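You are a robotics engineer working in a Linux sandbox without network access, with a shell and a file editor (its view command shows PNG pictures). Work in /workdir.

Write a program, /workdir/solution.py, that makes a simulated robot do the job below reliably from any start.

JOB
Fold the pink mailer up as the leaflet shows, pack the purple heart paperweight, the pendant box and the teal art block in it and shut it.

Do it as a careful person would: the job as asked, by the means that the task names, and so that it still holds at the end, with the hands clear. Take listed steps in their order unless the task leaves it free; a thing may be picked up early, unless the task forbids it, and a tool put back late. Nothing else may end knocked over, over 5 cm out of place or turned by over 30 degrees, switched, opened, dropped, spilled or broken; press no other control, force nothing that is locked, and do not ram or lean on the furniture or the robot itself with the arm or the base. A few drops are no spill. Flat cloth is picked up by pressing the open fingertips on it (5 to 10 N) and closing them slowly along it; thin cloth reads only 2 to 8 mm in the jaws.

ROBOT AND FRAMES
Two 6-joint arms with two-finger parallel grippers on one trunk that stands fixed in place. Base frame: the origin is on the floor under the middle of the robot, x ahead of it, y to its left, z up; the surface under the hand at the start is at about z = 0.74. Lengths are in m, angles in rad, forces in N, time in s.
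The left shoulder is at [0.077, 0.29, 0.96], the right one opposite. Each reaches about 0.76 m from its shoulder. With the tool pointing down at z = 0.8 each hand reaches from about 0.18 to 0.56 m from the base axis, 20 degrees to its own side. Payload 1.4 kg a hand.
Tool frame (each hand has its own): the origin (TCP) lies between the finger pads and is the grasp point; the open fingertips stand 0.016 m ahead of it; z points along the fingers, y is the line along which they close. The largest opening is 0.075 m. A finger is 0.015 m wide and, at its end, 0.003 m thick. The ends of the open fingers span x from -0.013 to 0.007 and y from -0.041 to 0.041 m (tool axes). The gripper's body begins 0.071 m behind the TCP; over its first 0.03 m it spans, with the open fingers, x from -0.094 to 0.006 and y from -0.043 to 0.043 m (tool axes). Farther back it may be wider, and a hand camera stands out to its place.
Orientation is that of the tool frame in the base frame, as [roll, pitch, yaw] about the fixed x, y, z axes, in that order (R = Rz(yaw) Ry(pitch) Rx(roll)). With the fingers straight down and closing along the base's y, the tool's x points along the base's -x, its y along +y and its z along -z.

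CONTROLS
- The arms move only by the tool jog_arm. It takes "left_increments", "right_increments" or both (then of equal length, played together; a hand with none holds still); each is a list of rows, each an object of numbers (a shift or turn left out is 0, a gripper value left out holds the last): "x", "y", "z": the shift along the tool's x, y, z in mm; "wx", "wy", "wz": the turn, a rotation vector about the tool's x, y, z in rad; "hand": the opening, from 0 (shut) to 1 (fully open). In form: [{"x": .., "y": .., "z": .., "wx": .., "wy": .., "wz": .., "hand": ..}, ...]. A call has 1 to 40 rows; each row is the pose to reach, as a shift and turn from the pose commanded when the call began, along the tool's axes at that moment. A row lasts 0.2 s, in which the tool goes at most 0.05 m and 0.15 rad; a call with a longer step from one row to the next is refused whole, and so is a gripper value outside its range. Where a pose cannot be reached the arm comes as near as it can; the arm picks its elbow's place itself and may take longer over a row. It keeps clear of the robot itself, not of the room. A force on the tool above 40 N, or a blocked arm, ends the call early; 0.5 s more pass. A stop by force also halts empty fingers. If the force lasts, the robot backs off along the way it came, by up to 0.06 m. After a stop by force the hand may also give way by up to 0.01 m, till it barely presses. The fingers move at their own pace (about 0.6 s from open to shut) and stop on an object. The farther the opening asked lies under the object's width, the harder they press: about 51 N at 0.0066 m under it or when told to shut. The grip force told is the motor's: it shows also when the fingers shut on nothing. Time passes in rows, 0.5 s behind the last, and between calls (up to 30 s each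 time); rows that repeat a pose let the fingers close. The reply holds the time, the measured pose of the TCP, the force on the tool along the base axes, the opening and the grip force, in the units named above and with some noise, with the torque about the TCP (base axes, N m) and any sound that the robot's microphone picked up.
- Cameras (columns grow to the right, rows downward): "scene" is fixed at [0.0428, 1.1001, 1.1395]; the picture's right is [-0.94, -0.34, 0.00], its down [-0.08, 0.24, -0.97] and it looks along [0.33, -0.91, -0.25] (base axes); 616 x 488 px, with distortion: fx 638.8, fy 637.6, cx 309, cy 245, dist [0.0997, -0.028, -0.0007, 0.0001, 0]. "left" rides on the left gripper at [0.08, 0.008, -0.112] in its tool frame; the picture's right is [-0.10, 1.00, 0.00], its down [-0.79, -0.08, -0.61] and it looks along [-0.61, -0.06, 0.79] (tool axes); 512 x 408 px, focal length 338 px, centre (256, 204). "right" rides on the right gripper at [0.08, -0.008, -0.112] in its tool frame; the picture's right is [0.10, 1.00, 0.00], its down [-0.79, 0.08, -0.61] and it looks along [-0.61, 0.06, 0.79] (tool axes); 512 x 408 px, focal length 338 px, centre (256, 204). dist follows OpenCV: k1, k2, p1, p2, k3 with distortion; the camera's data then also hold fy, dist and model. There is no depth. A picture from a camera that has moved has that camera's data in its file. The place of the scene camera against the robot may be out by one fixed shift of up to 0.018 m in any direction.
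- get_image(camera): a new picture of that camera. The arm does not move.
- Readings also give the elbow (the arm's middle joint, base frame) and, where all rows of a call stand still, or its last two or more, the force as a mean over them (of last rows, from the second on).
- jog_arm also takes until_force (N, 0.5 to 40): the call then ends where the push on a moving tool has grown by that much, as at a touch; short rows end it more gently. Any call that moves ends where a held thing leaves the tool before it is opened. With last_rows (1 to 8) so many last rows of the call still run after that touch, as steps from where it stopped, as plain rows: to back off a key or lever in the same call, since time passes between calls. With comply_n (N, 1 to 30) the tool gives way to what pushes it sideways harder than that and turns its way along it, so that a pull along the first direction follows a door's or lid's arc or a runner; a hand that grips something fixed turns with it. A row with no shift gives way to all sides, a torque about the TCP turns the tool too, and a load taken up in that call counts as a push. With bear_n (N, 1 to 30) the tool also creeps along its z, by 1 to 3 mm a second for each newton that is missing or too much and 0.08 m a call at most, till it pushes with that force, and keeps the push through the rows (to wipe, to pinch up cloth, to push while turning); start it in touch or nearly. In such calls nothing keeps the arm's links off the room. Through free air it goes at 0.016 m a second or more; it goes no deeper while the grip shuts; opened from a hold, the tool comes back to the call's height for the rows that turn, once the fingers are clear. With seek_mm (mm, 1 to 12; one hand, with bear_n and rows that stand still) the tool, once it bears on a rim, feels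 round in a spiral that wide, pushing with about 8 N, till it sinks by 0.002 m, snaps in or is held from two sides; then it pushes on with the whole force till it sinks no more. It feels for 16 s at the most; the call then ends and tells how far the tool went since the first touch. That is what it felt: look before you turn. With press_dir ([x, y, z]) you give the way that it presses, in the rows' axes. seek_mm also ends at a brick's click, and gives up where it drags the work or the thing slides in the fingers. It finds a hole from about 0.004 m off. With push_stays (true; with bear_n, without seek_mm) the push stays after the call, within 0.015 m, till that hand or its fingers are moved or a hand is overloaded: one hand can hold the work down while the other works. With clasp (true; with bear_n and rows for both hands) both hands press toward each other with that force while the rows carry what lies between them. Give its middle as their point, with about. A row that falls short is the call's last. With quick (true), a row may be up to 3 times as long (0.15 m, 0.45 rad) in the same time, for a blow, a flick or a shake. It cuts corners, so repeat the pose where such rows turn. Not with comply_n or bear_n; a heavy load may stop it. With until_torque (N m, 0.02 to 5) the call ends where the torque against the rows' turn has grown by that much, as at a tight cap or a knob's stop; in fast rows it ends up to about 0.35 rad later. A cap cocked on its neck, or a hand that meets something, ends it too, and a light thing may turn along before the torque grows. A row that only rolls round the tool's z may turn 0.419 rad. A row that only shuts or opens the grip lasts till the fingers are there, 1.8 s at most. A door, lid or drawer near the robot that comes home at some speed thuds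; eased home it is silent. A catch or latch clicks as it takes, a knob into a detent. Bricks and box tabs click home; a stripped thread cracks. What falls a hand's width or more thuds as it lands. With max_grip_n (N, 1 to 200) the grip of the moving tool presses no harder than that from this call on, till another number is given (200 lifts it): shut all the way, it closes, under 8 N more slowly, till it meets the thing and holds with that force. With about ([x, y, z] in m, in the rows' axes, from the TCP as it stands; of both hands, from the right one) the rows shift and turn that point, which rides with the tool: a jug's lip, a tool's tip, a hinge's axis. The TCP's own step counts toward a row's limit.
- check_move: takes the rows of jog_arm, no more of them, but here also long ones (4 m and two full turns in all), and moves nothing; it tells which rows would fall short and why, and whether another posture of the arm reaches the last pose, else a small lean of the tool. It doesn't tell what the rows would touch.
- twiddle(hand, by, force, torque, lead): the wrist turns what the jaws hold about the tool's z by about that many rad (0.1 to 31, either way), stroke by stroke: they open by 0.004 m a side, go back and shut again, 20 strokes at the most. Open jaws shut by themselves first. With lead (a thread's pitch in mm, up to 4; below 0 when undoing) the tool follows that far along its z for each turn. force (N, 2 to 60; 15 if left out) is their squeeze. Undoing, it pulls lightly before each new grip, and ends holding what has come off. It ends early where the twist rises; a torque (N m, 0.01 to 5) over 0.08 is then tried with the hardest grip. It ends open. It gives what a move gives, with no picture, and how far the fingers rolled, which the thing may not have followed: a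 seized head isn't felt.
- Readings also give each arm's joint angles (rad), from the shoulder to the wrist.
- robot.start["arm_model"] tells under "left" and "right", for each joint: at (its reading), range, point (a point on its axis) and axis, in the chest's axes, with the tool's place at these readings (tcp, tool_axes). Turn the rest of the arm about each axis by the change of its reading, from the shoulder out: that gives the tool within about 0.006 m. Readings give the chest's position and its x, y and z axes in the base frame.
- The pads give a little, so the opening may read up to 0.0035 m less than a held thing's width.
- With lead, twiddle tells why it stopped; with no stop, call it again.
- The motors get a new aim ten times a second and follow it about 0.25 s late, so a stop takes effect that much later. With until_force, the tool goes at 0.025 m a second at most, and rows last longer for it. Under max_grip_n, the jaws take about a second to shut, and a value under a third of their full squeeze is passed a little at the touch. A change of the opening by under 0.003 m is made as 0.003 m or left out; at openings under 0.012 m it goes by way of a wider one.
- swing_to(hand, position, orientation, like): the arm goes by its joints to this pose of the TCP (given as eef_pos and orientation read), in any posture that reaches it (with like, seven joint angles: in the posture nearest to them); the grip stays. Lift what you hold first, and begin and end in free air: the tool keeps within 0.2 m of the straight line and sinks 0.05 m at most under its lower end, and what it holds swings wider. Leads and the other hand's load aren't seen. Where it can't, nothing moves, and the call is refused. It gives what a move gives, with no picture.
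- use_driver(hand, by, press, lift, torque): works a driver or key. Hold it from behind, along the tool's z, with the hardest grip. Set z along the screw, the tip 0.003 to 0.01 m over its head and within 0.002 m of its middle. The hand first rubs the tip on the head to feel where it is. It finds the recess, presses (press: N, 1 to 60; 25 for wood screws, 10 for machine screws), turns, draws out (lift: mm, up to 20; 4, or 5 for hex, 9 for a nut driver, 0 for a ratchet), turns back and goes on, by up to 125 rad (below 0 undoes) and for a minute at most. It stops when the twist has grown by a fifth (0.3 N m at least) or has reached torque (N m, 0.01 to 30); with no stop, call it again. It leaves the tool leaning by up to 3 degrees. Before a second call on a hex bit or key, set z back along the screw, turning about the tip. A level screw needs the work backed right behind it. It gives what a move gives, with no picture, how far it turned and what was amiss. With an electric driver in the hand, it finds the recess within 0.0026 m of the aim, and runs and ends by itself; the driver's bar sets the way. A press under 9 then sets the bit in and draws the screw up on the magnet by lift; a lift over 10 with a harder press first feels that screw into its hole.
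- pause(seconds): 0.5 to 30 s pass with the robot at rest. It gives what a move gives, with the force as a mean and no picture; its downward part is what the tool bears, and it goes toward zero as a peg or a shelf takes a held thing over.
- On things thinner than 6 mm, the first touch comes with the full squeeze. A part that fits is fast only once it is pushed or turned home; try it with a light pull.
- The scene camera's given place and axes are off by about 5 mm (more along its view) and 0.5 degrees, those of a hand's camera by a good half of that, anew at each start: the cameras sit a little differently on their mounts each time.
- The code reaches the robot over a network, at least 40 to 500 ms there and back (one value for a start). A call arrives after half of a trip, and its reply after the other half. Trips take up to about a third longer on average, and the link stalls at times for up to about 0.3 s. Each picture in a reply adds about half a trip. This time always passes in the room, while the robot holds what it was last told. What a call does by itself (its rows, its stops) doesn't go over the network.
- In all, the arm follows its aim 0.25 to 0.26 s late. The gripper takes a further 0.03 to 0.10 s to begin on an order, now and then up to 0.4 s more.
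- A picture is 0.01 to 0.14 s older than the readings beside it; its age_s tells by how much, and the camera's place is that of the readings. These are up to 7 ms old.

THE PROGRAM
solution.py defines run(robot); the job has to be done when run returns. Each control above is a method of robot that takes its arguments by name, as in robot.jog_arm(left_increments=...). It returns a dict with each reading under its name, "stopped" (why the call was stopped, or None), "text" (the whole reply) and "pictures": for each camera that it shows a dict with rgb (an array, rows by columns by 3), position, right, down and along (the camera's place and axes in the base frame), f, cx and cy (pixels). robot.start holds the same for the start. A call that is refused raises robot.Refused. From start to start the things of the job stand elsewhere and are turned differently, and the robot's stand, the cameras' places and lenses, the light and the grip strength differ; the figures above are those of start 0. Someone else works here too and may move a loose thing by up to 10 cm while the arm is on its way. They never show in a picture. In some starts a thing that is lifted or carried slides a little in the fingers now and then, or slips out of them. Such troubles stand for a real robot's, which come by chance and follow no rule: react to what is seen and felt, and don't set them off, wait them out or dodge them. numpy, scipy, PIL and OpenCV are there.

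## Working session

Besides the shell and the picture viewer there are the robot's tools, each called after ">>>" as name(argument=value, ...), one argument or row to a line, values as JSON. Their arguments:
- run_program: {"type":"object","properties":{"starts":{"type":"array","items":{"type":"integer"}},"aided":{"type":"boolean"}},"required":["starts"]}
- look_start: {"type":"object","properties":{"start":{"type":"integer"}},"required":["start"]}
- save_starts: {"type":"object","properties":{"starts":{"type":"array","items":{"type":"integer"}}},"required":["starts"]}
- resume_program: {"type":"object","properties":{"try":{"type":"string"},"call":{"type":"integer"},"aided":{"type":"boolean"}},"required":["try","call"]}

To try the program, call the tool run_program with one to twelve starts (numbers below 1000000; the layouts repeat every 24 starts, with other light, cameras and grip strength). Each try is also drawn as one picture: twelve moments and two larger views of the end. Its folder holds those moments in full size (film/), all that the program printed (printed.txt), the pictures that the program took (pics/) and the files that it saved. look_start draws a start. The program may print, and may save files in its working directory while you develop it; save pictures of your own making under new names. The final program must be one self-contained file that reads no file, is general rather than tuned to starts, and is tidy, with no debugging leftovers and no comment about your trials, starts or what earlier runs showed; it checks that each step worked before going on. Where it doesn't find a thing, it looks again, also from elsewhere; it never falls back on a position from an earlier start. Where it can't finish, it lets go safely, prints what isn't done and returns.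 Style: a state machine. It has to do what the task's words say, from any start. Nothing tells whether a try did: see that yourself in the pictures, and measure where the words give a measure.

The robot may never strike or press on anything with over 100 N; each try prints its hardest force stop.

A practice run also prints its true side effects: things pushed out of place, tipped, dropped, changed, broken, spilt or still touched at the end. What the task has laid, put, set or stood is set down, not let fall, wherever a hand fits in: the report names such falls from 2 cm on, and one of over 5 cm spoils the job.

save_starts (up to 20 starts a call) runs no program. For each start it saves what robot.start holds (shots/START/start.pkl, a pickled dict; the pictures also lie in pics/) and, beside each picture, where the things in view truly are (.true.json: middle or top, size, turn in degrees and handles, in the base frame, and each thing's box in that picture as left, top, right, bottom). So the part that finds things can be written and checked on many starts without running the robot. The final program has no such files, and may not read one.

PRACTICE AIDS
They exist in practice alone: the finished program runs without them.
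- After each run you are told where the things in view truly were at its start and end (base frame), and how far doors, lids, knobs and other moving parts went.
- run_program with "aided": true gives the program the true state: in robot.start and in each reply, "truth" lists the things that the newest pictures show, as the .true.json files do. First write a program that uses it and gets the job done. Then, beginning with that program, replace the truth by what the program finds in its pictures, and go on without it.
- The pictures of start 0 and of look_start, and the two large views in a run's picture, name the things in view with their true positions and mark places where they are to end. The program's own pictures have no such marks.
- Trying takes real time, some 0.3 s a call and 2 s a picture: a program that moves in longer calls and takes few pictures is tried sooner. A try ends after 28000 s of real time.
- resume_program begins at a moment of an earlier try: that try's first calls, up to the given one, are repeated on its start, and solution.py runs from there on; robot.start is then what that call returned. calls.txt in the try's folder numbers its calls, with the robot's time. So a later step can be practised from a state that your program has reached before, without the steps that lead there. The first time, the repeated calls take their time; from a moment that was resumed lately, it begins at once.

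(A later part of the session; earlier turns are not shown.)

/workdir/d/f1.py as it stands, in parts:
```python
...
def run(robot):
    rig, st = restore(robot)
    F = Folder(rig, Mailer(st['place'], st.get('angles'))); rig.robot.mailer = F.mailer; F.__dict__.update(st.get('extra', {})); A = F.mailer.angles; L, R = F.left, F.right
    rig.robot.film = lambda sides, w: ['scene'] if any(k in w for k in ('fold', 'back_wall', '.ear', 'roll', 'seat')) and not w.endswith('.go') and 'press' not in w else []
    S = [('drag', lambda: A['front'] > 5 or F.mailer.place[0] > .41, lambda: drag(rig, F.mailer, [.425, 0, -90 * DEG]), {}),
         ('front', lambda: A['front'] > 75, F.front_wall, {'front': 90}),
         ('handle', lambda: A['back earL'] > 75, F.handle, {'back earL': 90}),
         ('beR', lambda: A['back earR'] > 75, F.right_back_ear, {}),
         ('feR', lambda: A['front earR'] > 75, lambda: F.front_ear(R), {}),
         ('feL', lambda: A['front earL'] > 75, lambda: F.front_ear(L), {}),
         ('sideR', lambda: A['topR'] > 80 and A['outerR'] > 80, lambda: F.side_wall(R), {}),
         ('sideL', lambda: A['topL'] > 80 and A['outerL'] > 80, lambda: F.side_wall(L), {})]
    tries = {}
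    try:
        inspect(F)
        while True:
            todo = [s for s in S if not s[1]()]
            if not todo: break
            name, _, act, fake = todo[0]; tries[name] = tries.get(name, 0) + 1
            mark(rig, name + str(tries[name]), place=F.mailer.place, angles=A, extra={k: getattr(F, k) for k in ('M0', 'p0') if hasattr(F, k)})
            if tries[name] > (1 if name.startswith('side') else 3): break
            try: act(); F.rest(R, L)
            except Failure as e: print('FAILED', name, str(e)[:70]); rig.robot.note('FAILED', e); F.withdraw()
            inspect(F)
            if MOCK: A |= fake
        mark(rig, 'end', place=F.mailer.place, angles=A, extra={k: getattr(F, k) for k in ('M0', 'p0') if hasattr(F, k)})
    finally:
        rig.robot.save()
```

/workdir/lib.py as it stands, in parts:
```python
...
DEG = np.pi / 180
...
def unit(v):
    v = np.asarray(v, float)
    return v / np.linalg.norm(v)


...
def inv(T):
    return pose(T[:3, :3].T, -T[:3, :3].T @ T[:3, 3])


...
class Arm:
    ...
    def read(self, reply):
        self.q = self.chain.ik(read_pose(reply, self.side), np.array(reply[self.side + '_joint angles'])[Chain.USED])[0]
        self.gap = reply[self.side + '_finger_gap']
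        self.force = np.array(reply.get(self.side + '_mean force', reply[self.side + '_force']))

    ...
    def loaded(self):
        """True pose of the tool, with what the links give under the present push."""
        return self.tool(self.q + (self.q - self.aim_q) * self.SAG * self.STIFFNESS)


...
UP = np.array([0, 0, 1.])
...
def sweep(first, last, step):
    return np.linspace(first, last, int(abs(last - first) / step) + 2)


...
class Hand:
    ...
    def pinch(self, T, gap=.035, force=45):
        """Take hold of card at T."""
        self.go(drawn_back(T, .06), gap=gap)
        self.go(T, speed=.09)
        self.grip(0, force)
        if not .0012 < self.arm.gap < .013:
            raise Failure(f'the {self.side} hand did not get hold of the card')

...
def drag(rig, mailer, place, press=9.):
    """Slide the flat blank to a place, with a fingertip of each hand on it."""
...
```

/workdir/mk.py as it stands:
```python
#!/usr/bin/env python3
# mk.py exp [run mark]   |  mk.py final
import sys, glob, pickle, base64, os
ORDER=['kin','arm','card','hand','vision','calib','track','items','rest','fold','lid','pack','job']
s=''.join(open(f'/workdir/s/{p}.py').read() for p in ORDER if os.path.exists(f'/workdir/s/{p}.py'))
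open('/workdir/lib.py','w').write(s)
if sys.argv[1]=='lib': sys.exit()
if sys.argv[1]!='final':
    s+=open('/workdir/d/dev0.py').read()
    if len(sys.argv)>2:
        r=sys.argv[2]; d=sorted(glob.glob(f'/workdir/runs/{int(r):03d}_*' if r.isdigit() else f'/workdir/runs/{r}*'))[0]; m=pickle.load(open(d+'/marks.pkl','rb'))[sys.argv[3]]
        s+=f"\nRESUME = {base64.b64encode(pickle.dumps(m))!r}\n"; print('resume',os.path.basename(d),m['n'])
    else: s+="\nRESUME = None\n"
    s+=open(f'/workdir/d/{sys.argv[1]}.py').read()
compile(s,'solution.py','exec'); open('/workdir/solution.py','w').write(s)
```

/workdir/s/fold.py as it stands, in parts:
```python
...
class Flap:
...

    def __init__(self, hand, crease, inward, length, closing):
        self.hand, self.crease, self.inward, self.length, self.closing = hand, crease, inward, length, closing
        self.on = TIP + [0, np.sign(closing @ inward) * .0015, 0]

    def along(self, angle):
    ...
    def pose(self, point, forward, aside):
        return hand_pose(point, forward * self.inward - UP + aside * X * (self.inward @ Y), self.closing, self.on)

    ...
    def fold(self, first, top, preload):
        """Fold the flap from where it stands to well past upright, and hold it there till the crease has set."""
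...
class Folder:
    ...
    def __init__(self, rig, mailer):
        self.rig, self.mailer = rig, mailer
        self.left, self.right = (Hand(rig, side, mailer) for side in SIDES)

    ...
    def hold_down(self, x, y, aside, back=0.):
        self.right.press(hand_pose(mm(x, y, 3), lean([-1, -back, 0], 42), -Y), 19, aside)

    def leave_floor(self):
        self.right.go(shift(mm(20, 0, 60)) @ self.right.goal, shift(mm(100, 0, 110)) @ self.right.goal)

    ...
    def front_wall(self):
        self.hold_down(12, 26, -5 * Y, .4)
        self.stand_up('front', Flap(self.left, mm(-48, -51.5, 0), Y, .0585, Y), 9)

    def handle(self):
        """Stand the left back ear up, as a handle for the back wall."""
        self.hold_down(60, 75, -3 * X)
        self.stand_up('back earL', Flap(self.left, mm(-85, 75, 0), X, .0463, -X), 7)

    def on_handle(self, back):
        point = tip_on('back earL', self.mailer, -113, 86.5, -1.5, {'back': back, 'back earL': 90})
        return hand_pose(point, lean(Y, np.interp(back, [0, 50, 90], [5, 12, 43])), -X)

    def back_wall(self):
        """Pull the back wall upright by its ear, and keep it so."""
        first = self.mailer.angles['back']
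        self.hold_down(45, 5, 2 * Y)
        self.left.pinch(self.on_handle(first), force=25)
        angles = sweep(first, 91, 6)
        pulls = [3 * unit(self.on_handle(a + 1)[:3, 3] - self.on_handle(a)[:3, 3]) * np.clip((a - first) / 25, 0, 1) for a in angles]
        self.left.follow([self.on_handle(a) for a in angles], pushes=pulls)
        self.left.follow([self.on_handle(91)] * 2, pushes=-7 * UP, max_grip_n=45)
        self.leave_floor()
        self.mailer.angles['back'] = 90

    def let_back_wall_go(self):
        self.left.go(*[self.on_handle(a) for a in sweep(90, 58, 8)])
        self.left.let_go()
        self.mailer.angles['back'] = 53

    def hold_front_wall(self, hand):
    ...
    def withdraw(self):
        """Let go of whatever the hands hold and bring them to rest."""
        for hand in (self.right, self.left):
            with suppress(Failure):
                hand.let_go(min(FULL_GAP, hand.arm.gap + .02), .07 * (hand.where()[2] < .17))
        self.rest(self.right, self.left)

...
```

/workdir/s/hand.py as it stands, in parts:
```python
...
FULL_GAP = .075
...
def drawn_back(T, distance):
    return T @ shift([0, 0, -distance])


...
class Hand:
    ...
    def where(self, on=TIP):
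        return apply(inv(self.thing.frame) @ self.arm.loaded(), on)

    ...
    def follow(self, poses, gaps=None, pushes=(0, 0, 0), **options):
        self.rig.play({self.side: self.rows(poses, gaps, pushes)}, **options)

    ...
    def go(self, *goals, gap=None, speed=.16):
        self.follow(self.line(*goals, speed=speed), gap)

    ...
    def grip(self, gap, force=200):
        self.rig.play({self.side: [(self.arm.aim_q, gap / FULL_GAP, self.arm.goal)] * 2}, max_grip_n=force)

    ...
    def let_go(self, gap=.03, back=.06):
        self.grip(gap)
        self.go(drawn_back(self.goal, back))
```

```bash
cd /workdir; cat src/dev1.py src/e17.py src/e18.py; cat mock.py | head -120
```

```text
def drag(rig, M, M2, pl, pr, N=9):
    F = {s: (Finger(rig, s, M, M[:3, :3].T @ lean([.6, -g, 0], 12), M[:3, :3].T @ Y), p) for s, g, p in (('left', 1, pl), ('right', -1, pr))}
    for f, p in F.values():
        f.swing(p + .06 * UP); f.go(p + .006 * UP)
    rig.play({s: f.rows([p + .003 * UP, p, p], [[0, 0, 0], [0, 0, -N / 2], [0, 0, -N]]) for s, (f, p) in F.items()})
    rows, push, end = {}, {}, {}
    for s, (f, p) in F.items():
        way = unit(apply(M2, p) - apply(M, p)); push[s] = -N * UP + .65 * N * way
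        poses = [pose(p=apply(blend(M, M2, u), p) - apply(M, p)) @ f.pose(p) for u in np.linspace(0, 1, 14)]
        rows[s] = rig.rows(s, poses, 0., push[s]); end[s] = poses[-1]
    rig.play(rows)
    for k in range(2):
        for s, (f, p) in F.items():
            miss = (apply(end[s], f.on) - apply(rig[s].loaded(), f.on)) * [1, 1, 0]; side = push[s] * [1, 1, 0] + 150 * miss; push[s] = -N * UP + side * min(1, .8 * N / np.linalg.norm(side))
            print('  drag', s, miss * 1e3, push[s])
        rig.play({s: rig.rows(s, [end[s]] * 2, 0., push[s]) for s in SIDES})
    rig.play({s: rig.rows(s, [end[s]] * 2 + rig.line(s, [pose(p=[0, 0, .08]) @ end[s]], .12, end[s])) for s in SIDES})

def park(rig, side):
    rig.swing(side, rig[side].solve(park_pose(side), rig[side].chain.at)[0])

def relook(rig, side, place):
    rig.swing(side, rig[side].solve(viewing_pose(side, [*(place[:2] + [-.12, .03]), TABLE + .3], apply(on_table(*place), [0, .05, 0]), 0), rig[side].chain.at)[0])
    view = rig.look(side)
    if not view: return place
    T = view.camera() @ fit_blank(view, on_table(*find_blank(view)[0]))[0]
    return np.array([T[0, 3], T[1, 3], np.arctan2(T[1, 0], T[0, 0])])

def hold(rig, side, M, p, pointing, closing, N=22, gap=0.):
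    h = Finger(rig, side, M, pointing, closing, gap)
    h.swing(p + .05 * UP); h.go(p + .006 * UP); h.follow([p + .003 * UP, p, p, p], [[0, 0, -N * k] for k in (0, .33, .66, 1)]); tell(rig, M, 'hold', [side])
    return h

def pry(f, edge, inward, r, P, Fp, top, down=3, end=1):
    e = np.array([edge[0], edge[1], 0]); out = e - .004 * inward
    f.go(out + .03 * UP, out + .006 * UP)
    f.follow([out + .003 * UP, out, out], [[0, 0, 0], [0, 0, 0], [0, 0, -6]])
    e[2] = f.where()[2]
    f.follow([e - d * inward for d in (.004, .002, 0, 0, 0)], [-down * UP + P * k * inward for k in (0, .3, .6, 1, 1)])
    tell(f.rig, f.mailer, 'preload', [f.side], on=f.on)
    aa = np.linspace(0, top * DEG, 6)[1:, None]
    t, n = inward * np.cos(aa) - UP * np.sin(aa), inward * np.sin(aa) + UP * np.cos(aa)
    f.follow(e + r * inward - r * t, P * t * np.linspace(1, end, 5)[:, None] + Fp * aa / aa[-1] * n)
    tell(f.rig, f.mailer, 'lifted', [f.side], [f.side], on=f.on)

LONG = {v: k for k, v in SHORT.items()}
def angle(rig, name, default=0.):
    for t in rig.robot.last.get('truth', []):
        if t['name'] == 'pink mailer ' + LONG[name]: return t['now']
    print('   (no truth for', name); return default

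def catch(f, edge, inward, P, down=3):
    e = np.array([edge[0], edge[1], 0]); out = e - .004 * inward
    f.go(out + .03 * UP, out + .006 * UP)
    f.follow([out + .003 * UP, out, out], [[0, 0, 0], [0, 0, 0], [0, 0, -6]])
    e[2] = f.where()[2]
    f.follow([e - d * inward for d in (.004, .002, 0, 0, 0)], [-down * UP + P * k * inward for k in (0, .3, .6, 1, 1)])
    tell(f.rig, f.mailer, 'preload', [f.side], on=f.on)
    return f.where()

def true_place(rig, guess, off=(.0115, -.003, -.4 * DEG)):
    T = {t['name']: t for t in rig.robot.last.get('truth', [])}
    if 'pink mailer' not in T: return np.array(guess)
    m = T['pink mailer']; yaw = m['yaw'] * DEG
    return np.array([*m['centre'][:2], yaw]) + off

def hook_point(th, L=.0585, deep=.009):
    "tip of an upright shut finger that holds a flap at th: (inward from the crease, up)"
    t = th * DEG; d = np.array([-np.cos(t), np.sin(t)]); n = np.array([-np.sin(t), -np.cos(t)])
    corner = L * d + .0015 * n + [0, .0015]
    a = np.array([corner[0] - .004, max(.004, corner[1] - deep)]); b = (L - deep) * d + .004 * n + [0, .0015]
    u = np.clip((th - 85) / 20, 0, 1)
    return a * (1 - u) + b * u

def raise_flap(f, edge, inward, r, P, th0, top, Fp=2.5):
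    "pad against the lifted edge, tip on the table"
    e = np.array([edge[0], edge[1], 0]); crease = e + r * inward
    def at(th): return crease - r * np.cos(th * DEG) * inward + (r * np.sin(th * DEG) - r * np.sin(th0 * DEG) + .002) * UP
    f.go(at(th0) - .008 * inward + .02 * UP, at(th0) - .008 * inward)
    t0 = inward * np.cos(th0 * DEG) - UP * np.sin(th0 * DEG)
    f.follow([at(th0)] * 4, [P * k * t0 for k in (0, .5, 1, 1)])
    ths = np.linspace(th0, top, int((top - th0) / 6) + 2)[1:]; aa = ths[:, None] * DEG
    t, n = inward * np.cos(aa) - UP * np.sin(aa), inward * np.sin(aa) + UP * np.cos(aa)
    f.follow([at(th) for th in ths], P * t * np.clip((65 - ths[:, None]) / 35, 0, 1) + Fp * n)
    tell(f.rig, f.mailer, 'raised', [f.side], [f.side], on=f.on)

def pinch_wall(rig, side, M, x=45, tilt=40, depth=20, th=90):
    g = 1 if side == 'right' else -1
    def at(th, d=depth): return M @ panel_poses({'front': th})['front'] @ hand_pose(mm(g * x, -110 + d, 1.5), [-g * np.sin(tilt * DEG), np.cos(tilt * DEG), 0], -g * UP, (.003, 0, .016))
    rig.swing(side, rig[side].solve(at(th, -40), rig[side].chain.at)[0]); rig.grip(side, .45)
    rig.move(side, at(th), speed=.08); rig.grip(side, 0., max_grip_n=40)
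    tell(rig, M, 'pinched', [side])
    rig.play({side: rig.rows(side, [at(90)] * 2, 0., [0, 0, -6])})
    return at

def ear_point(name, th, d=31, s=35, off=7, **a):
    g = -1 if 'front' in name else 1; h = -1 if name[-1] == 'L' else 1
    return apply(panel_poses({**a, name: th})[name], mm(h * (85 + d), g * (51.5 + s), 1.5 - off))

def roll_pose(M, th, psi, tilt, gap, off, deep=14, y=-8, beta=20, h=-1):
    tag = 'L' if h < 0 else 'R'
    p = apply(panel_poses({'outer' + tag: th, 'top' + tag: psi / 2, 'inner' + tag: psi / 2})['inner' + tag], mm(h * (210.5 - deep), y, -off))
    z = rot(Y * h * tilt * DEG) @ lean(Y, beta); c = rot(Y * h * tilt * DEG) @ -X
    return M @ hand_pose(p, z, c, (.003, h * gap / 2, .016))

def let_go(rig, side, gap=.03, back=.06):
    a = rig[side]; T = a.loaded()
    rig.play({side: rig.rows(side, [T] * 2)}); rig.grip(side, gap / .075); rig.move(side, T @ pose(p=[0, 0, -back]))

def fold_ear(rig, side, M, name, first, top=165, tilt=38, **a):
    h = -1 if side == 'left' else 1
    f = Finger(rig, side, M, lean([-h, .2, 0], tilt), -h * Y, 0)
    p = ear_point(name, first, **a); f.go(mm(h * 150, -60, 90), p + mm(h * 40, 0, 40), p + mm(h * 30, 0, 0), p)
    f.follow([ear_point(name, t, **a) for t in list(np.linspace(first, top, int((top - first) / 10) + 2)) + [top]])
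    tell(rig, M, f'ear {top}', [side], [side]); rig.robot.pause(seconds=10)
    p = ear_point(name, 120, **a); f.go(p, p + mm(h * 20, 0, 50)); tell(rig, M, '   back', [], [side])

def roll(rig, side, M, held, beta=27, y=-12):
    h, other = (-1, 'right') if side == 'left' else (1, 'left')
    def rp(*a): return roll_pose(M, *a, y=y, beta=beta, h=h)
    def shift(T, *d): return M @ pose(p=mm(*d)) @ inv(M) @ T
    tilted = M @ hinge([-h * .088, 0, 0], Y, -h * 7 * DEG) @ inv(M) @ held
    T = rp(15, 0, 45, 0, 14)
    rig.swing(side, rig[side].solve(shift(T, h * 40, 0, 70), rig[side].chain.at)[0]); rig.grip(side, 0)
    rig.move(other, held, tilted, speed=.05); tell(rig, M, 'tilted', [], [side])
    rig.move(side, shift(T, h * 40, 0, 0), T, speed=.08)
    rig.play({other: rig.rows(other, [blend(tilted, held, .5), held, held], 0., [[0, 0, 0], [0, 0, -3], [0, 0, -8]])}); tell(rig, M, 'under', [], [side])
    rig.play({side: rig.rows(side, [rp(t, 0, 45, 0, 2 + 14 * np.tan(max(0, 55 - t) * DEG)) for t in np.linspace(15, 90, 12)], 0.)})
    tell(rig, M, 'up', [], [side])
    for psis in ((10, 20, 30, 40, 50, 60, 70, 80, 90), (100, 110, 120, 130, 140), (150, 160, 170, 175, 175)):
        gaps = np.interp(psis, [0, 20, 80, 110, 140, 160, 175], [0, 0, .07, .065, .045, .03, .018])
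        rig.play({side: rig.rows(side, [rp(90, p, np.interp(p, [0, 100, 130], [45, 8, 0]), g, 1) for p, g in zip(psis, gaps)], gaps / .075)})
        tell(rig, M, f'psi {psis[-1]}', [side], [side])

def press_roll(rig, side, M, N=12, y=-15, tilt=55):
    h = -1 if side == 'left' else 1
    f = Finger(rig, side, M, lean(-h * X, tilt), -h * Y, .04); p = mm(h * 85, y, 61)
    f.swing(p + mm(h * 25, 0, 50)); f.go(p + .006 * UP); f.follow([p + .002 * UP, p, p, p], [[0, 0, -N * k] for k in (0, .33, .66, 1)]); tell(rig, M, 'press', [side], [side])
    def off(): f.follow([p] * 2); f.go(p + mm(h * 5, 0, 15), p + mm(h * 50, 0, 50))
    return off

def on_wing(M, h, w, tilt=55, lid=0, d=26, s=58, out=0):
    t = 'wingR' if h > 0 else 'wingL'
    return M @ panel_poses({'back': 90, 'lid': lid, t: w})[t] @ hand_pose(mm(h * (77 + d), 109.4 + s, 1.5), [-h * np.sin(tilt * DEG), -np.cos(tilt * DEG), 0], h * UP, (.003, 0, .016)) @ pose(p=[0, 0, -out])

def fold_wing(rig, side, M):
    h = -1 if side == 'left' else 1
    rig.swing(side, rig[side].solve(on_wing(M, h, 0, out=.06), rig[side].chain.at)[0]); rig.grip(side, .5)
    rig.move(side, on_wing(M, h, 0), speed=.08); rig.grip(side, 0, max_grip_n=30); tell(rig, M, 'wing pinched', [side], [side])
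    rig.play({side: rig.rows(side, [on_wing(M, h, w) for w in np.linspace(0, 108, 16)] + [on_wing(M, h, 108)])}); tell(rig, M, 'wing 115', [side], [side, 'scene'])
    rig.play({side: rig.rows(side, [on_wing(M, h, w) for w in np.linspace(108, 60, 7)])}); rig.grip(side, .3)
    rig.move(side, on_wing(M, h, 60, out=.04)); tell(rig, M, 'wing free', [side], [side])
    gap = .036
    f = Finger(rig, side, M, lean(-h * X, 62), -h * Y, gap, (.003, 0, .016))
    f.go(mm(h * 135, 10, 115), mm(h * 115, 41, 105)); tell(rig, M, 'ready', [side], [side])
    f.go(mm(h * 75, 41, 105), mm(h * 48, 41, 105), speed=.06); tell(rig, M, 'pushed', [side], [side, 'scene'])
    f.gap = 0; rig.play({side: f.rows([mm(h * 48, y, 105) for y in (43, 45, 47, 47)])}, max_grip_n=12); rig.take(rig.robot.pause(seconds=1)); tell(rig, M, 'squeezed', [side], [side])
    f.gap = gap; f.follow([mm(h * 48, y, 105) for y in (45, 43, 41, 41)]); f.go(mm(h * 125, 41, 110), speed=.08); tell(rig, M, 'free', [side], [side, 'scene'])

def on_tuck(la, tu, d=33, off=0., x=0):
    return apply(panel_poses({'back': 90, 'lid': la, 'tuck': tu})['tuck'], mm(x, 208.5 + d, -off))

def tuck_force(la, tu, m1, m2):
    J = np.array([on_tuck(la + 1, tu) - on_tuck(la, tu), on_tuck(la, tu + 1) - on_tuck(la, tu)])[:, 1:] / DEG
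    return np.r_[0, np.linalg.solve(J, [m1, m2])]

def run(robot):
    rig, st = restore(robot); place = st['place']; ONLY[:] = 'lid tuck wL wR F'.split()
    try:
        rig.robot.get_image(camera='scene'); M0 = on_table(*place); place = true_place(rig, place); M = on_table(*place)
        f = Finger(rig, 'right', M0, lean(-X, 38), -Y, .04); f.follow([mm(85, -15, 61)] * 2); f.go(mm(95, -15, 80))
        press_roll(rig, 'right', M, 14)
        def P(p, u):
            z = [np.interp(u, [0, 1, 2], v) for v in ((1, .7, .6), (0, .2, .7), (-.55, -1, -.75))]
            return M @ hand_pose(p - mm(20, 0, 0), z, Y, (.0035, 0, .016))
        def go(ways, pushes=(0, 0, 0), tag=''):
            rig.play({'left': rig.rows('left', [P(*w) for w in ways], 0., np.asarray(pushes) @ M[:3, :3].T)}); tell(rig, M, tag, ['left'], ['scene'])
        rig.move('left', P(mm(-110, 50, 150), 0), P(mm(-90, 85, 180), 0), P(mm(0, 85, 190), 0), hand=0); tell(rig, M, 'behind', ['left'], ['scene'])
        go([(on_tuck(la, -8, 33, np.interp(la, [0, 60], [15, 1])), np.interp(la, [10, 80], [0, 1])) for la in np.linspace(0, 80, 14)], tag='down 80')
        way = np.array([(80, -8, 1), (88, 0, 1), (87, 30, 1.2), (84, 58, 1.6), (80, 74, 1.9), (70, 89, 2), (60, 98, 2), (54, 105, 2), (54, 114, 2), (62, 112, 2), (67, 108, 2)], float)
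        for a, b in zip(way[:-1], way[1:]):
            W = np.linspace(a, b, 4)[1:]
            push = [3.5 * unit(on_tuck(la, tu, off=-1) - on_tuck(la, tu)) * np.clip(tu / 30, .3, 1) for la, tu, _ in W]
            go([(on_tuck(la, tu), t) for la, tu, t in W], push, str(b))
        p = on_tuck(67, 108); go([(p + mm(0, -k, k / 2), 2) for k in (0, 8, 20)], tag='off'); mark(rig, 'tucked', place=place)
        def on_lid(la): return apply(panel_poses({'back': 90, 'lid': la})['lid'], mm(0, 195, 0))
        rig.move('left', P(p + mm(0, -20, 50), 1.6), P(on_lid(58), 1))
        go([(on_lid(la), 1) for la in np.linspace(58, 90, 10)], [0, 0, -4], 'shut')
        go([(on_lid(90), 1)] * 3, [0, 0, -8], 'pressed'); rig.move('left', P(on_lid(90) + .05 * UP, 1)); tell(rig, M, 'free', [], ['scene', 'left'])
        rig.robot.pause(seconds=20); tell(rig, M, 'later', [], ['scene', 'left'])
    finally:
        rig.robot.save()

def run(robot):
    rig, st = restore(robot); place = st['place']; ONLY[:] = 'lid tuck F'.split()
    try:
        M0 = on_table(*place); rig.move('left', pose(p=[-.06, .03, .03]) @ rig['left'].target())
        f = Finger(rig, 'right', M0, lean(-X, 55), -Y, .04); f.follow([mm(85, -15, 61)] * 2); f.go(mm(95, -15, 80))
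        rig.robot.get_image(camera='scene'); place = true_place(rig, place); M = on_table(*place)
        press_roll(rig, 'right', M, 20); tell(rig, M, 'start', [], ['scene']); la, tu = angle(rig, 'lid', 60), angle(rig, 'tuck', 19); mark(rig, 'bent', place=place)
        def P(p, z): return M @ hand_pose(p, z, Y, (.0035, 0, .016))
        def go(points, z, pushes=(0, 0, 0), tag=''):
            rig.play({'left': rig.rows('left', [P(p, z) for p in points], 0., np.asarray(pushes) @ M[:3, :3].T)}); tell(rig, M, tag, ['left'], ['scene'])
        z = [.45, .35, -1]; H = mm(-20, 50, 59.5); tip = on_tuck(la, tu, 53.5, -1.5, -20); way = unit(H - tip); below = mm(0, -8, -18)
        rig.move('left', P(tip + below - .02 * way, z))
        R = np.linalg.norm(H - tip); last = R + .01
        for r in (.135, .12, .105, .088):
            go([H - k * way + below for k in np.linspace(last, r, 5)], z, 3 * way, f'r {r}'); last = r
        go([H - k * way + below for k in np.linspace(last, .15, 6)], z, tag='back'); mark(rig, 'creased', place=place)
        la, tu = angle(rig, 'lid', 45), angle(rig, 'tuck', 60); z = [.6, .7, -.75]
        rig.move('left', P(on_tuck(la, tu, 30, 25, -20), z))
        way = np.array([(la, tu), (la + 4, 80), (52, 100), (54, 114), (62, 112), (68, 108)], float)
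        for a, b in zip(way[:-1], way[1:]):
            W = np.linspace(a, b, 5)[1:]
            push = [3.5 * unit(on_tuck(l, t, off=-1) - on_tuck(l, t)) * np.clip((t - tu) / 30, .3, 1) for l, t in W]
            go([on_tuck(l, t, 30, 0, -20) for l, t in W], z, push, str(b))
        p = on_tuck(68, 108, 30, 0, -20); go([p + mm(0, -k, k / 2) for k in (0, 8, 20)], z, tag='off'); mark(rig, 'tucked', place=place)
        def on_lid(la): return apply(panel_poses({'back': 90, 'lid': la})['lid'], mm(-20, 195, 0))
        rig.move('left', P(p + mm(0, -20, 50), z), P(on_lid(58), [.7, .2, -1])); z = [.7, .2, -1]
        go([on_lid(la) for la in np.linspace(58, 90, 10)], z, [0, 0, -4], 'shut')
        go([on_lid(90)] * 3, z, [0, 0, -8], 'pressed'); rig.move('left', P(on_lid(90) + .05 * UP, z)); tell(rig, M, 'free', [], ['scene', 'left'])
        rig.robot.pause(seconds=20); tell(rig, M, 'later', [], ['scene', 'left'])
    finally:
        rig.robot.save()
# kinematic dry run of a RESUME build: reach errors, arm clearance, gripper-panel clearance
import sys, pickle, base64, runpy, numpy as np, os
os.chdir('/workdir/tmp')
G=runpy.run_path('/workdir/solution.py'); globals().update({k:G[k] for k in ('Chain','pose','rot','Rot','SIDES','read_pose','DEG')})
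class Refused(Exception): pass
sys.path.insert(0,'/workdir'); import geo
gl=G['run'].__globals__; LOG=[]
init=gl['Log'].__init__
def init2(self,*a): init(self,*a); LOG.append(self)
gl['Log'].__init__=init2
def where():
    f=sys._getframe(1); n=[]
    while f:
        if f.f_code.co_filename.endswith('solution.py') and f.f_code.co_name not in gl['HIDE']: n.append(f.f_code.co_name)
        f=f.f_back
    return '.'.join(n[::-1])
class Mock:
    Refused=Refused
    def __init__(s):
        m=pickle.loads(base64.b64decode(G['RESUME'])); s.start=m['start']
        s.ch={a:Chain(s.start,a) for a in SIDES}; s.q={a:m['arms'][a]['aim_q'].copy() for a in SIDES}; s.hand={a:m['arms'][a]['hand'] for a in SIDES}
        s.arms={a:geo.Arm(s.start,a) for a in SIDES}
        for a in SIDES: s.arms[a].error=m['arms'][a]['error']
        s.T={a:s.ch[a].fk(s.q[a]) for a in SIDES}; s.rows=0; s.worst={}
    def check(s,moved):
        P={a:geo.arm_points(s.arms[a],s.q[a],s.hand[a]*.075) for a in SIDES}
        d=geo.arm_clear(*P.values()); W=s.worst
        if d[0]<.022: W[f'arms {d[1]}-{d[2]}']=min(W.get(f'arms {d[1]}-{d[2]}',99),round(d[0]*1e3))
        M=LOG[0].mailer
        for a in moved:
            m=geo.margins(s.arms[a],s.q[a])
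            if m.min()<4: k=f'{a} j{m.argmin()+1}'; W[k]=min(W.get(k,99),round(m.min()))
            if M:
                for c in geo.panel_clear(*P[a],M.frame,M.angles,limit=.005):
                    k,v=c.split(':'); k=a[0]+' '+k; W[k]=min(W.get(k,99),int(v))
    def reply(s):
        if s.worst: print('  !',where(),s.worst); s.worst={}
        r=dict(text='',stopped=None,pictures={},truth=[],clock=s.rows*.2)
        for a in SIDES:
            T=s.T[a]; r[a+'_eef_pos']=T[:3,3]; r[a+'_orientation']=Rot.from_matrix(T[:3,:3]).as_euler('xyz'); r[a+'_joint angles']=np.insert(s.q[a],2,0)
            r[a+'_finger_force']=0; r[a+'_finger_gap']=max(s.hand[a]*.075,.007); r[a+'_force']=[0,0,0]
        return r
    def jog_arm(s,left_increments=None,right_increments=None,**k):
        R={a:r for a,r in (('left',left_increments),('right',right_increments)) if r}; T0=dict(s.T); n=len(next(iter(R.values()))); s.rows+=n
        for i in range(n):
            for a in R:
                w=R[a][i]; T=T0[a]@pose(rot([w['wx'],w['wy'],w['wz']]),np.array([w['x'],w['y'],w['z']])/1e3)
                d=np.linalg.inv(s.T[a])@T; ang=np.linalg.norm(Rot.from_matrix(d[:3,:3]).as_rotvec())
                if np.linalg.norm(d[:3,3])>.05 or ang>.15: print('!!! LONG ROW',where(),a,np.round(d[:3,3],3),round(ang,2))
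                q,e1,e2=s.ch[a].ik(T,s.q[a])
                if e1>.001 or e2>.01: print('!!! SHORT',where(),a,round(e1,4),round(e2,3),np.round(q/DEG))
                if np.abs(q-s.q[a]).max()>.4: print('!!! JUMP',where(),a,np.round((q-s.q[a])/DEG))
                s.q[a]=q; s.T[a]=T; s.hand[a]=w['hand']
            if i%2==0 or i==n-1: s.check(R)
        return s.reply()
    def swing_to(s,hand,position,orientation,like):
        q0=s.q[hand]; q1=np.array(like)[Chain.USED]
        for u in np.linspace(0,1,8): s.q[hand]=q0+u*(q1-q0); s.check([hand])
        s.T[hand]=s.ch[hand].fk(s.q[hand]); s.rows+=12; return s.reply()
    def pause(s,seconds): s.rows+=seconds*5; return s.reply()
    def get_image(s,camera): return dict(text='',stopped=None,pictures={})
gl['Rig'].look=lambda self,side: None
gl['MOCK']=True
if len(sys.argv)<2: gl['Arm'].give=lambda self,q,push: 0*q
else: Mock.check=lambda s,m: None; gl['Arm'].loaded=lambda self: self.goal
m=Mock(); G['run'](m); print('time',m.rows*.2,'calls',LOG[0].n)
```

```bash
cd /workdir; ls pics tmp | head -80; ls runs | tail -15
```

```text
pics:

tmp:
D4.pkl
D5.pkl
a.png
armfit.py
armfit2.py
armfit3.py
ba.pkl
ba.py
carve.py
carve2.py
col.py
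fit4.pkl
flat.py
g1.py
lay.py
log.pkl
m1.png
m2.png
marks.pkl
mosaic.npy
r.py
rect.py
stiff.py
t.py
t1.py
t2.py
tab.py
tips.py
trace.txt
041_start0
042_start0
043_start0
044_start0
045_start0
046_start0
047_start0
048_start0
049_start0
050_start0
051_start0
052_start0
053_start0
054_start0
055_start0
```

View /workdir/start0/pics/000_scene.png

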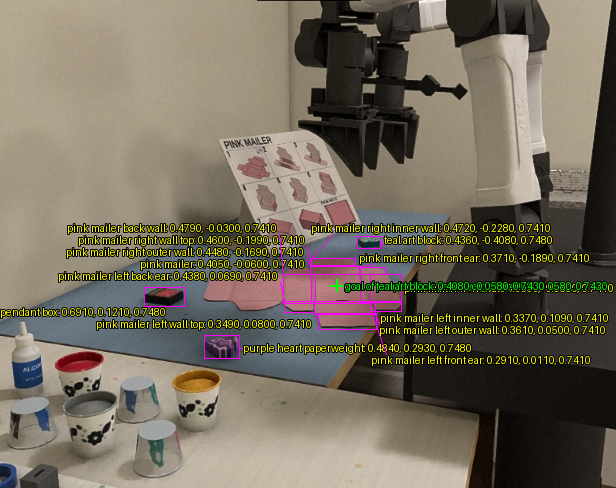

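```bash
cd /workdir; cat > tmp/p.py <<'EOF'
import re
p='s/fold.py'; s=open(p).read()
s=s.replace("""    def __init__(self, hand, crease, inward, length, closing):
        self.hand, self.crease, self.inward, self.length, self.closing = hand, crease, inward, length, closing
""","""    def __init__(self, hand, crease, inward, length, closing):
        self.hand, self.crease, self.inward, self.length, self.closing = hand, crease, inward, length, closing
        self.aside = X + Y - inward
""")
s=s.replace("aside * X * (self.inward @ Y)","aside * self.aside")
s=s.replace("""            with suppress(Failure):
                hand.let_go(min(FULL_GAP, hand.arm.gap + .02), .07 * (hand.where()[2] < .17))
""","""            with suppress(Failure):
                hand.free()
""")
open(p,'w').write(s)
p='s/hand.py'; s=open(p).read()
s+='''
    def free(self):
        """Stop pushing, wherever the hand is, let go and draw back."""
        here = inv(self.thing.frame) @ self.arm.loaded()
        self.follow([here] * 2)
        if self.arm.gap > .001:
            self.grip(min(FULL_GAP, self.arm.gap + .02))
        if self.where()[2] < .17:
            self.go(drawn_back(here, .07))
'''
open(p,'w').write(s)
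EOF
./py tmp/p.py; ./py mk.py f1 55 handle1; ./py mock.py | grep -v 'seat[LR]' | cut -c1-200 | head -50;  ./py mock.py ff | cut -c1-160 | head
```

```text
resume 055_start0 96
  ! handle.stand_up.fold {'l front earL~cam': 2, 'l front~cam': 5, 'l front~stalk': 0}
  ! handle.stand_up.fold.go {'l front~stalk': 0, 'l front earL~cam': 2, 'l front~cam': 5}
FAILED beR the left hand cannot reach [0.514 0.088 0.845]
FAILED beR the left hand cannot reach [0.514 0.088 0.845]
FAILED beR the left hand cannot reach [0.514 0.088 0.845]
time 66.2 calls 152
FAILED beR the left hand cannot reach [0.514 0.088 0.845]
FAILED beR the left hand cannot reach [0.514 0.088 0.845]
FAILED beR the left hand cannot reach [0.514 0.088 0.845]
time 67.0 calls 152
```

```bash
cd /workdir; cat > tmp/p.py <<'EOF'
p='s/fold.py'; s=open(p).read()
s=s.replace("""    def __init__(self, hand, crease, inward, length, closing):
        self.hand, self.crease, self.inward, self.length, self.closing = hand, crease, inward, length, closing
        self.aside = X + Y - inward
""","""    def __init__(self, hand, crease, inward, length, closing, aside):
        self.hand, self.crease, self.inward, self.length, self.closing, self.aside = hand, crease, inward, length, closing, aside
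""")
s=s.replace("Y, .0585, Y), 9)","Y, .0585, Y, X), 9)").replace("X, .0463, -X), 7)","X, .0463, -X, .6 * Y), 7)")
s=s.replace("[5, 12, 43]","[13, 18, 43]")
open(p,'w').write(s)
p='d/f1.py'; s=open(p).read()
s=s.replace("F.mailer.place[0] > .41, lambda: drag(rig, F.mailer, [.425, 0, -90 * DEG])","'drag' in tries, lambda: drag(rig, F.mailer, [.412, 0, -90 * DEG])")
open(p,'w').write(s)
EOF
./py tmp/p.py; ./py mk.py f1 45 front; ./py mock.py | grep -v 'seat[LR]' | cut -c1-200 | head -50;  ./py mock.py ff | cut -c1-160 | head
```

```text
resume 045_start0 49
  ! front_wall.stand_up.pry {'arms j5-palm': 22}
  ! front_wall.stand_up.pry.go {'arms j5-palm': 22}
  ! front_wall.stand_up.fold {'arms finger-finger': 13}
  ! front_wall.stand_up.fold.go {'arms finger-finger': 13}
  ! right_back_ear.back_wall.pinch.grip {'l back earL~finger': 1}
  ! right_back_ear.back_wall {'l back earL~finger': 1}
  ! right_back_ear.ear {'r wingR~finger': 0, 'r back earR~finger': 5, 'r lid~finger': 0, 'r tuck~finger': 0, 'r tuck~palm': 0}
  ! right_back_ear.ear.go {'r lid~finger': 0, 'r tuck~palm': 0, 'r wingR~finger': 0}
  ! right_back_ear.let_back_wall_go.go {'l lid~finger': 0, 'l back earL~finger': 4, 'l wingL~finger': 0, 'l tuck~finger': 2, 'l tuck~palm': 1, 'l tuck~motor': 0}
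  ! right_back_ear.let_back_wall_go.let_go.grip {'l lid~finger': 0, 'l tuck~motor': 0, 'l wingL~finger': 0}
  ! right_back_ear.let_back_wall_go.let_go.go {'l lid~finger': 0, 'l tuck~motor': 0, 'l wingL~finger': 0, 'l tuck~finger': 0}
  ! <lambda>.front_ear.hold_front_wall.pinch.grip {'l front~finger': 0}
  ! <lambda>.front_ear.hold_front_wall {'l front~finger': 0}
  ! <lambda>.front_ear.ear {'r front earR~finger': 5, 'r front~finger': 0}
  ! <lambda>.front_ear.ear.go {'r front~finger': 0}
  ! <lambda>.front_ear.hold_front_wall.pinch.grip {'r front~finger': 0}
  ! <lambda>.front_ear.hold_front_wall {'r front~finger': 0}
  ! <lambda>.front_ear.ear {'l front earL~finger': 5, 'l front~finger': 0}
  ! <lambda>.front_ear.ear.go {'l front~finger': 0}
  ! <lambda>.side_wall.back_wall.hold_down.press.go {'r front earR~finger': 0, 'r back earR~finger': 1}
  ! <lambda>.side_wall.back_wall.hold_down.press {'r front earR~finger': 0, 'r back earR~finger': 0}
  ! <lambda>.side_wall.back_wall.hold_down.press {'r front earR~finger': 0, 'r back earR~finger': 0}
  ! <lambda>.side_wall.back_wall.pinch.grip {'l back earL~finger': 2}
  ! <lambda>.side_wall.back_wall {'l back earL~finger': 2}
  ! <lambda>.side_wall.back_wall.leave_floor.go {'r front earR~finger': 0, 'r back earR~finger': 0}
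  ! <lambda>.side_wall.roll.go {'l lid~finger': 2, 'l back earL~finger': 4, 'l wingL~finger': 2, 'l tuck~finger': 3}
  ! <lambda>.side_wall.roll {'l lid~finger': 2, 'l tuck~finger': 4, 'l back earL~finger': 4, 'l wingL~finger': 2}
  ! <lambda>.side_wall.roll {'arms j5-j5': 16}
  ! <lambda>.side_wall.seat {'r front earR~finger': 0, 'r outerR~finger': 0, 'r topR~finger': 0, 'r innerR~finger': 0}
  ! <lambda>.side_wall.seat.grip {'r front earR~finger': 4, 'r outerR~finger': 0, 'r topR~finger': 1}
  ! <lambda>.side_wall.seat {'r front earR~finger': 2, 'r outerR~finger': 0, 'r topR~finger': 0, 'r innerR~finger': 0}
  ! <lambda>.side_wall.seat {'r front earR~finger': 2, 'r outerR~finger': 0, 'r topR~finger': 0, 'r innerR~finger': 0, 'r back earR~finger': 4}
  ! <lambda>.side_wall.seat {'r outerR~finger': 1, 'r topR~finger': 3}
  ! <lambda>.side_wall.seat {'r front earR~finger': 0, 'r outerR~finger': 0, 'r topR~finger': 0, 'r innerR~finger': 0}
  ! <lambda>.side_wall.seat.grip {'r front earR~finger': 4, 'r outerR~finger': 0, 'r topR~finger': 1}
  ! <lambda>.side_wall.seat {'r front earR~finger': 2, 'r outerR~finger': 0, 'r topR~finger': 0, 'r innerR~finger': 0}
  ! <lambda>.side_wall.seat {'r front earR~finger': 2, 'r outerR~finger': 0, 'r topR~finger': 0, 'r innerR~finger': 0, 'r back earR~finger': 4}
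  ! <lambda>.side_wall.seat {'r outerR~finger': 1, 'r topR~finger': 3}
  ! <lambda>.side_wall.seat {'r front earR~finger': 0, 'r outerR~finger': 0, 'r topR~finger': 0, 'r innerR~finger': 0}
  ! <lambda>.side_wall.seat.grip {'r front earR~finger': 4, 'r outerR~finger': 0, 'r topR~finger': 1}
  ! <lambda>.side_wall.seat {'r front earR~finger': 2, 'r outerR~finger': 0, 'r topR~finger': 0, 'r innerR~finger': 0}
  ! <lambda>.side_wall.seat {'r front earR~finger': 2, 'r outerR~finger': 0, 'r topR~finger': 0, 'r innerR~finger': 0, 'r back earR~finger': 4}
  ! <lambda>.side_wall.seat {'r outerR~finger': 1, 'r topR~finger': 3}
  ! <lambda>.side_wall.seat {'r front earR~finger': 0, 'r outerR~finger': 0, 'r topR~finger': 0, 'r innerR~finger': 0}
  ! <lambda>.side_wall.seat.grip {'r front earR~finger': 4, 'r outerR~finger': 0, 'r topR~finger': 1}
  ! <lambda>.side_wall.seat {'r front earR~finger': 2, 'r outerR~finger': 0, 'r topR~finger': 0, 'r innerR~finger': 0}
  ! <lambda>.side_wall.seat {'r front earR~finger': 1, 'r outerR~finger': 0, 'r topR~finger': 0, 'r innerR~finger': 0, 'r back earR~finger': 4}
  ! <lambda>.side_wall.seat {'r outerR~finger': 1, 'r topR~finger': 3}
  ! <lambda>.side_wall.let_go.grip {'l lid~finger': 2}
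  ! <lambda>.side_wall.let_go.go {'l lid~finger': 2}
time 282.8 calls 309
```

```bash
cd /workdir; cat > tmp/p.py <<'EOF'
p='s/fold.py'; s=open(p).read()
a=s.index("        first = self.mailer.angles['back']\n"); b=s.index("    def let_back_wall_go")
s=s[:a]+'''        first = self.mailer.angles['back']
        low = first < 35
        if low:
            self.hold_down(45, 5, 2 * Y)
        self.left.pinch(self.on_handle(first), force=25)
        angles = np.r_[first, sweep(first, 91, 6)]
        pulls = [3 * unit(self.on_handle(a + 1)[:3, 3] - self.on_handle(a)[:3, 3]) * np.clip((a - first) / 25, 0, 1)
                 - 9 * UP * np.clip((a - 25) / 25, 0, 1) for a in angles]
        self.left.follow([self.on_handle(a) for a in angles], pushes=pulls)
        self.left.follow([self.on_handle(91)] * 2, pushes=-8 * UP - 3 * Y, max_grip_n=45)
        if low:
            self.leave_floor()
        self.mailer.angles['back'] = 90

'''+s[b:]
open(p,'w').write(s)
EOF
./py tmp/p.py; ./py mk.py f1 45 front;  ./py mock.py ff | cut -c1-160 | head
```

```text
resume 045_start0 49
time 277.2 calls 305
```

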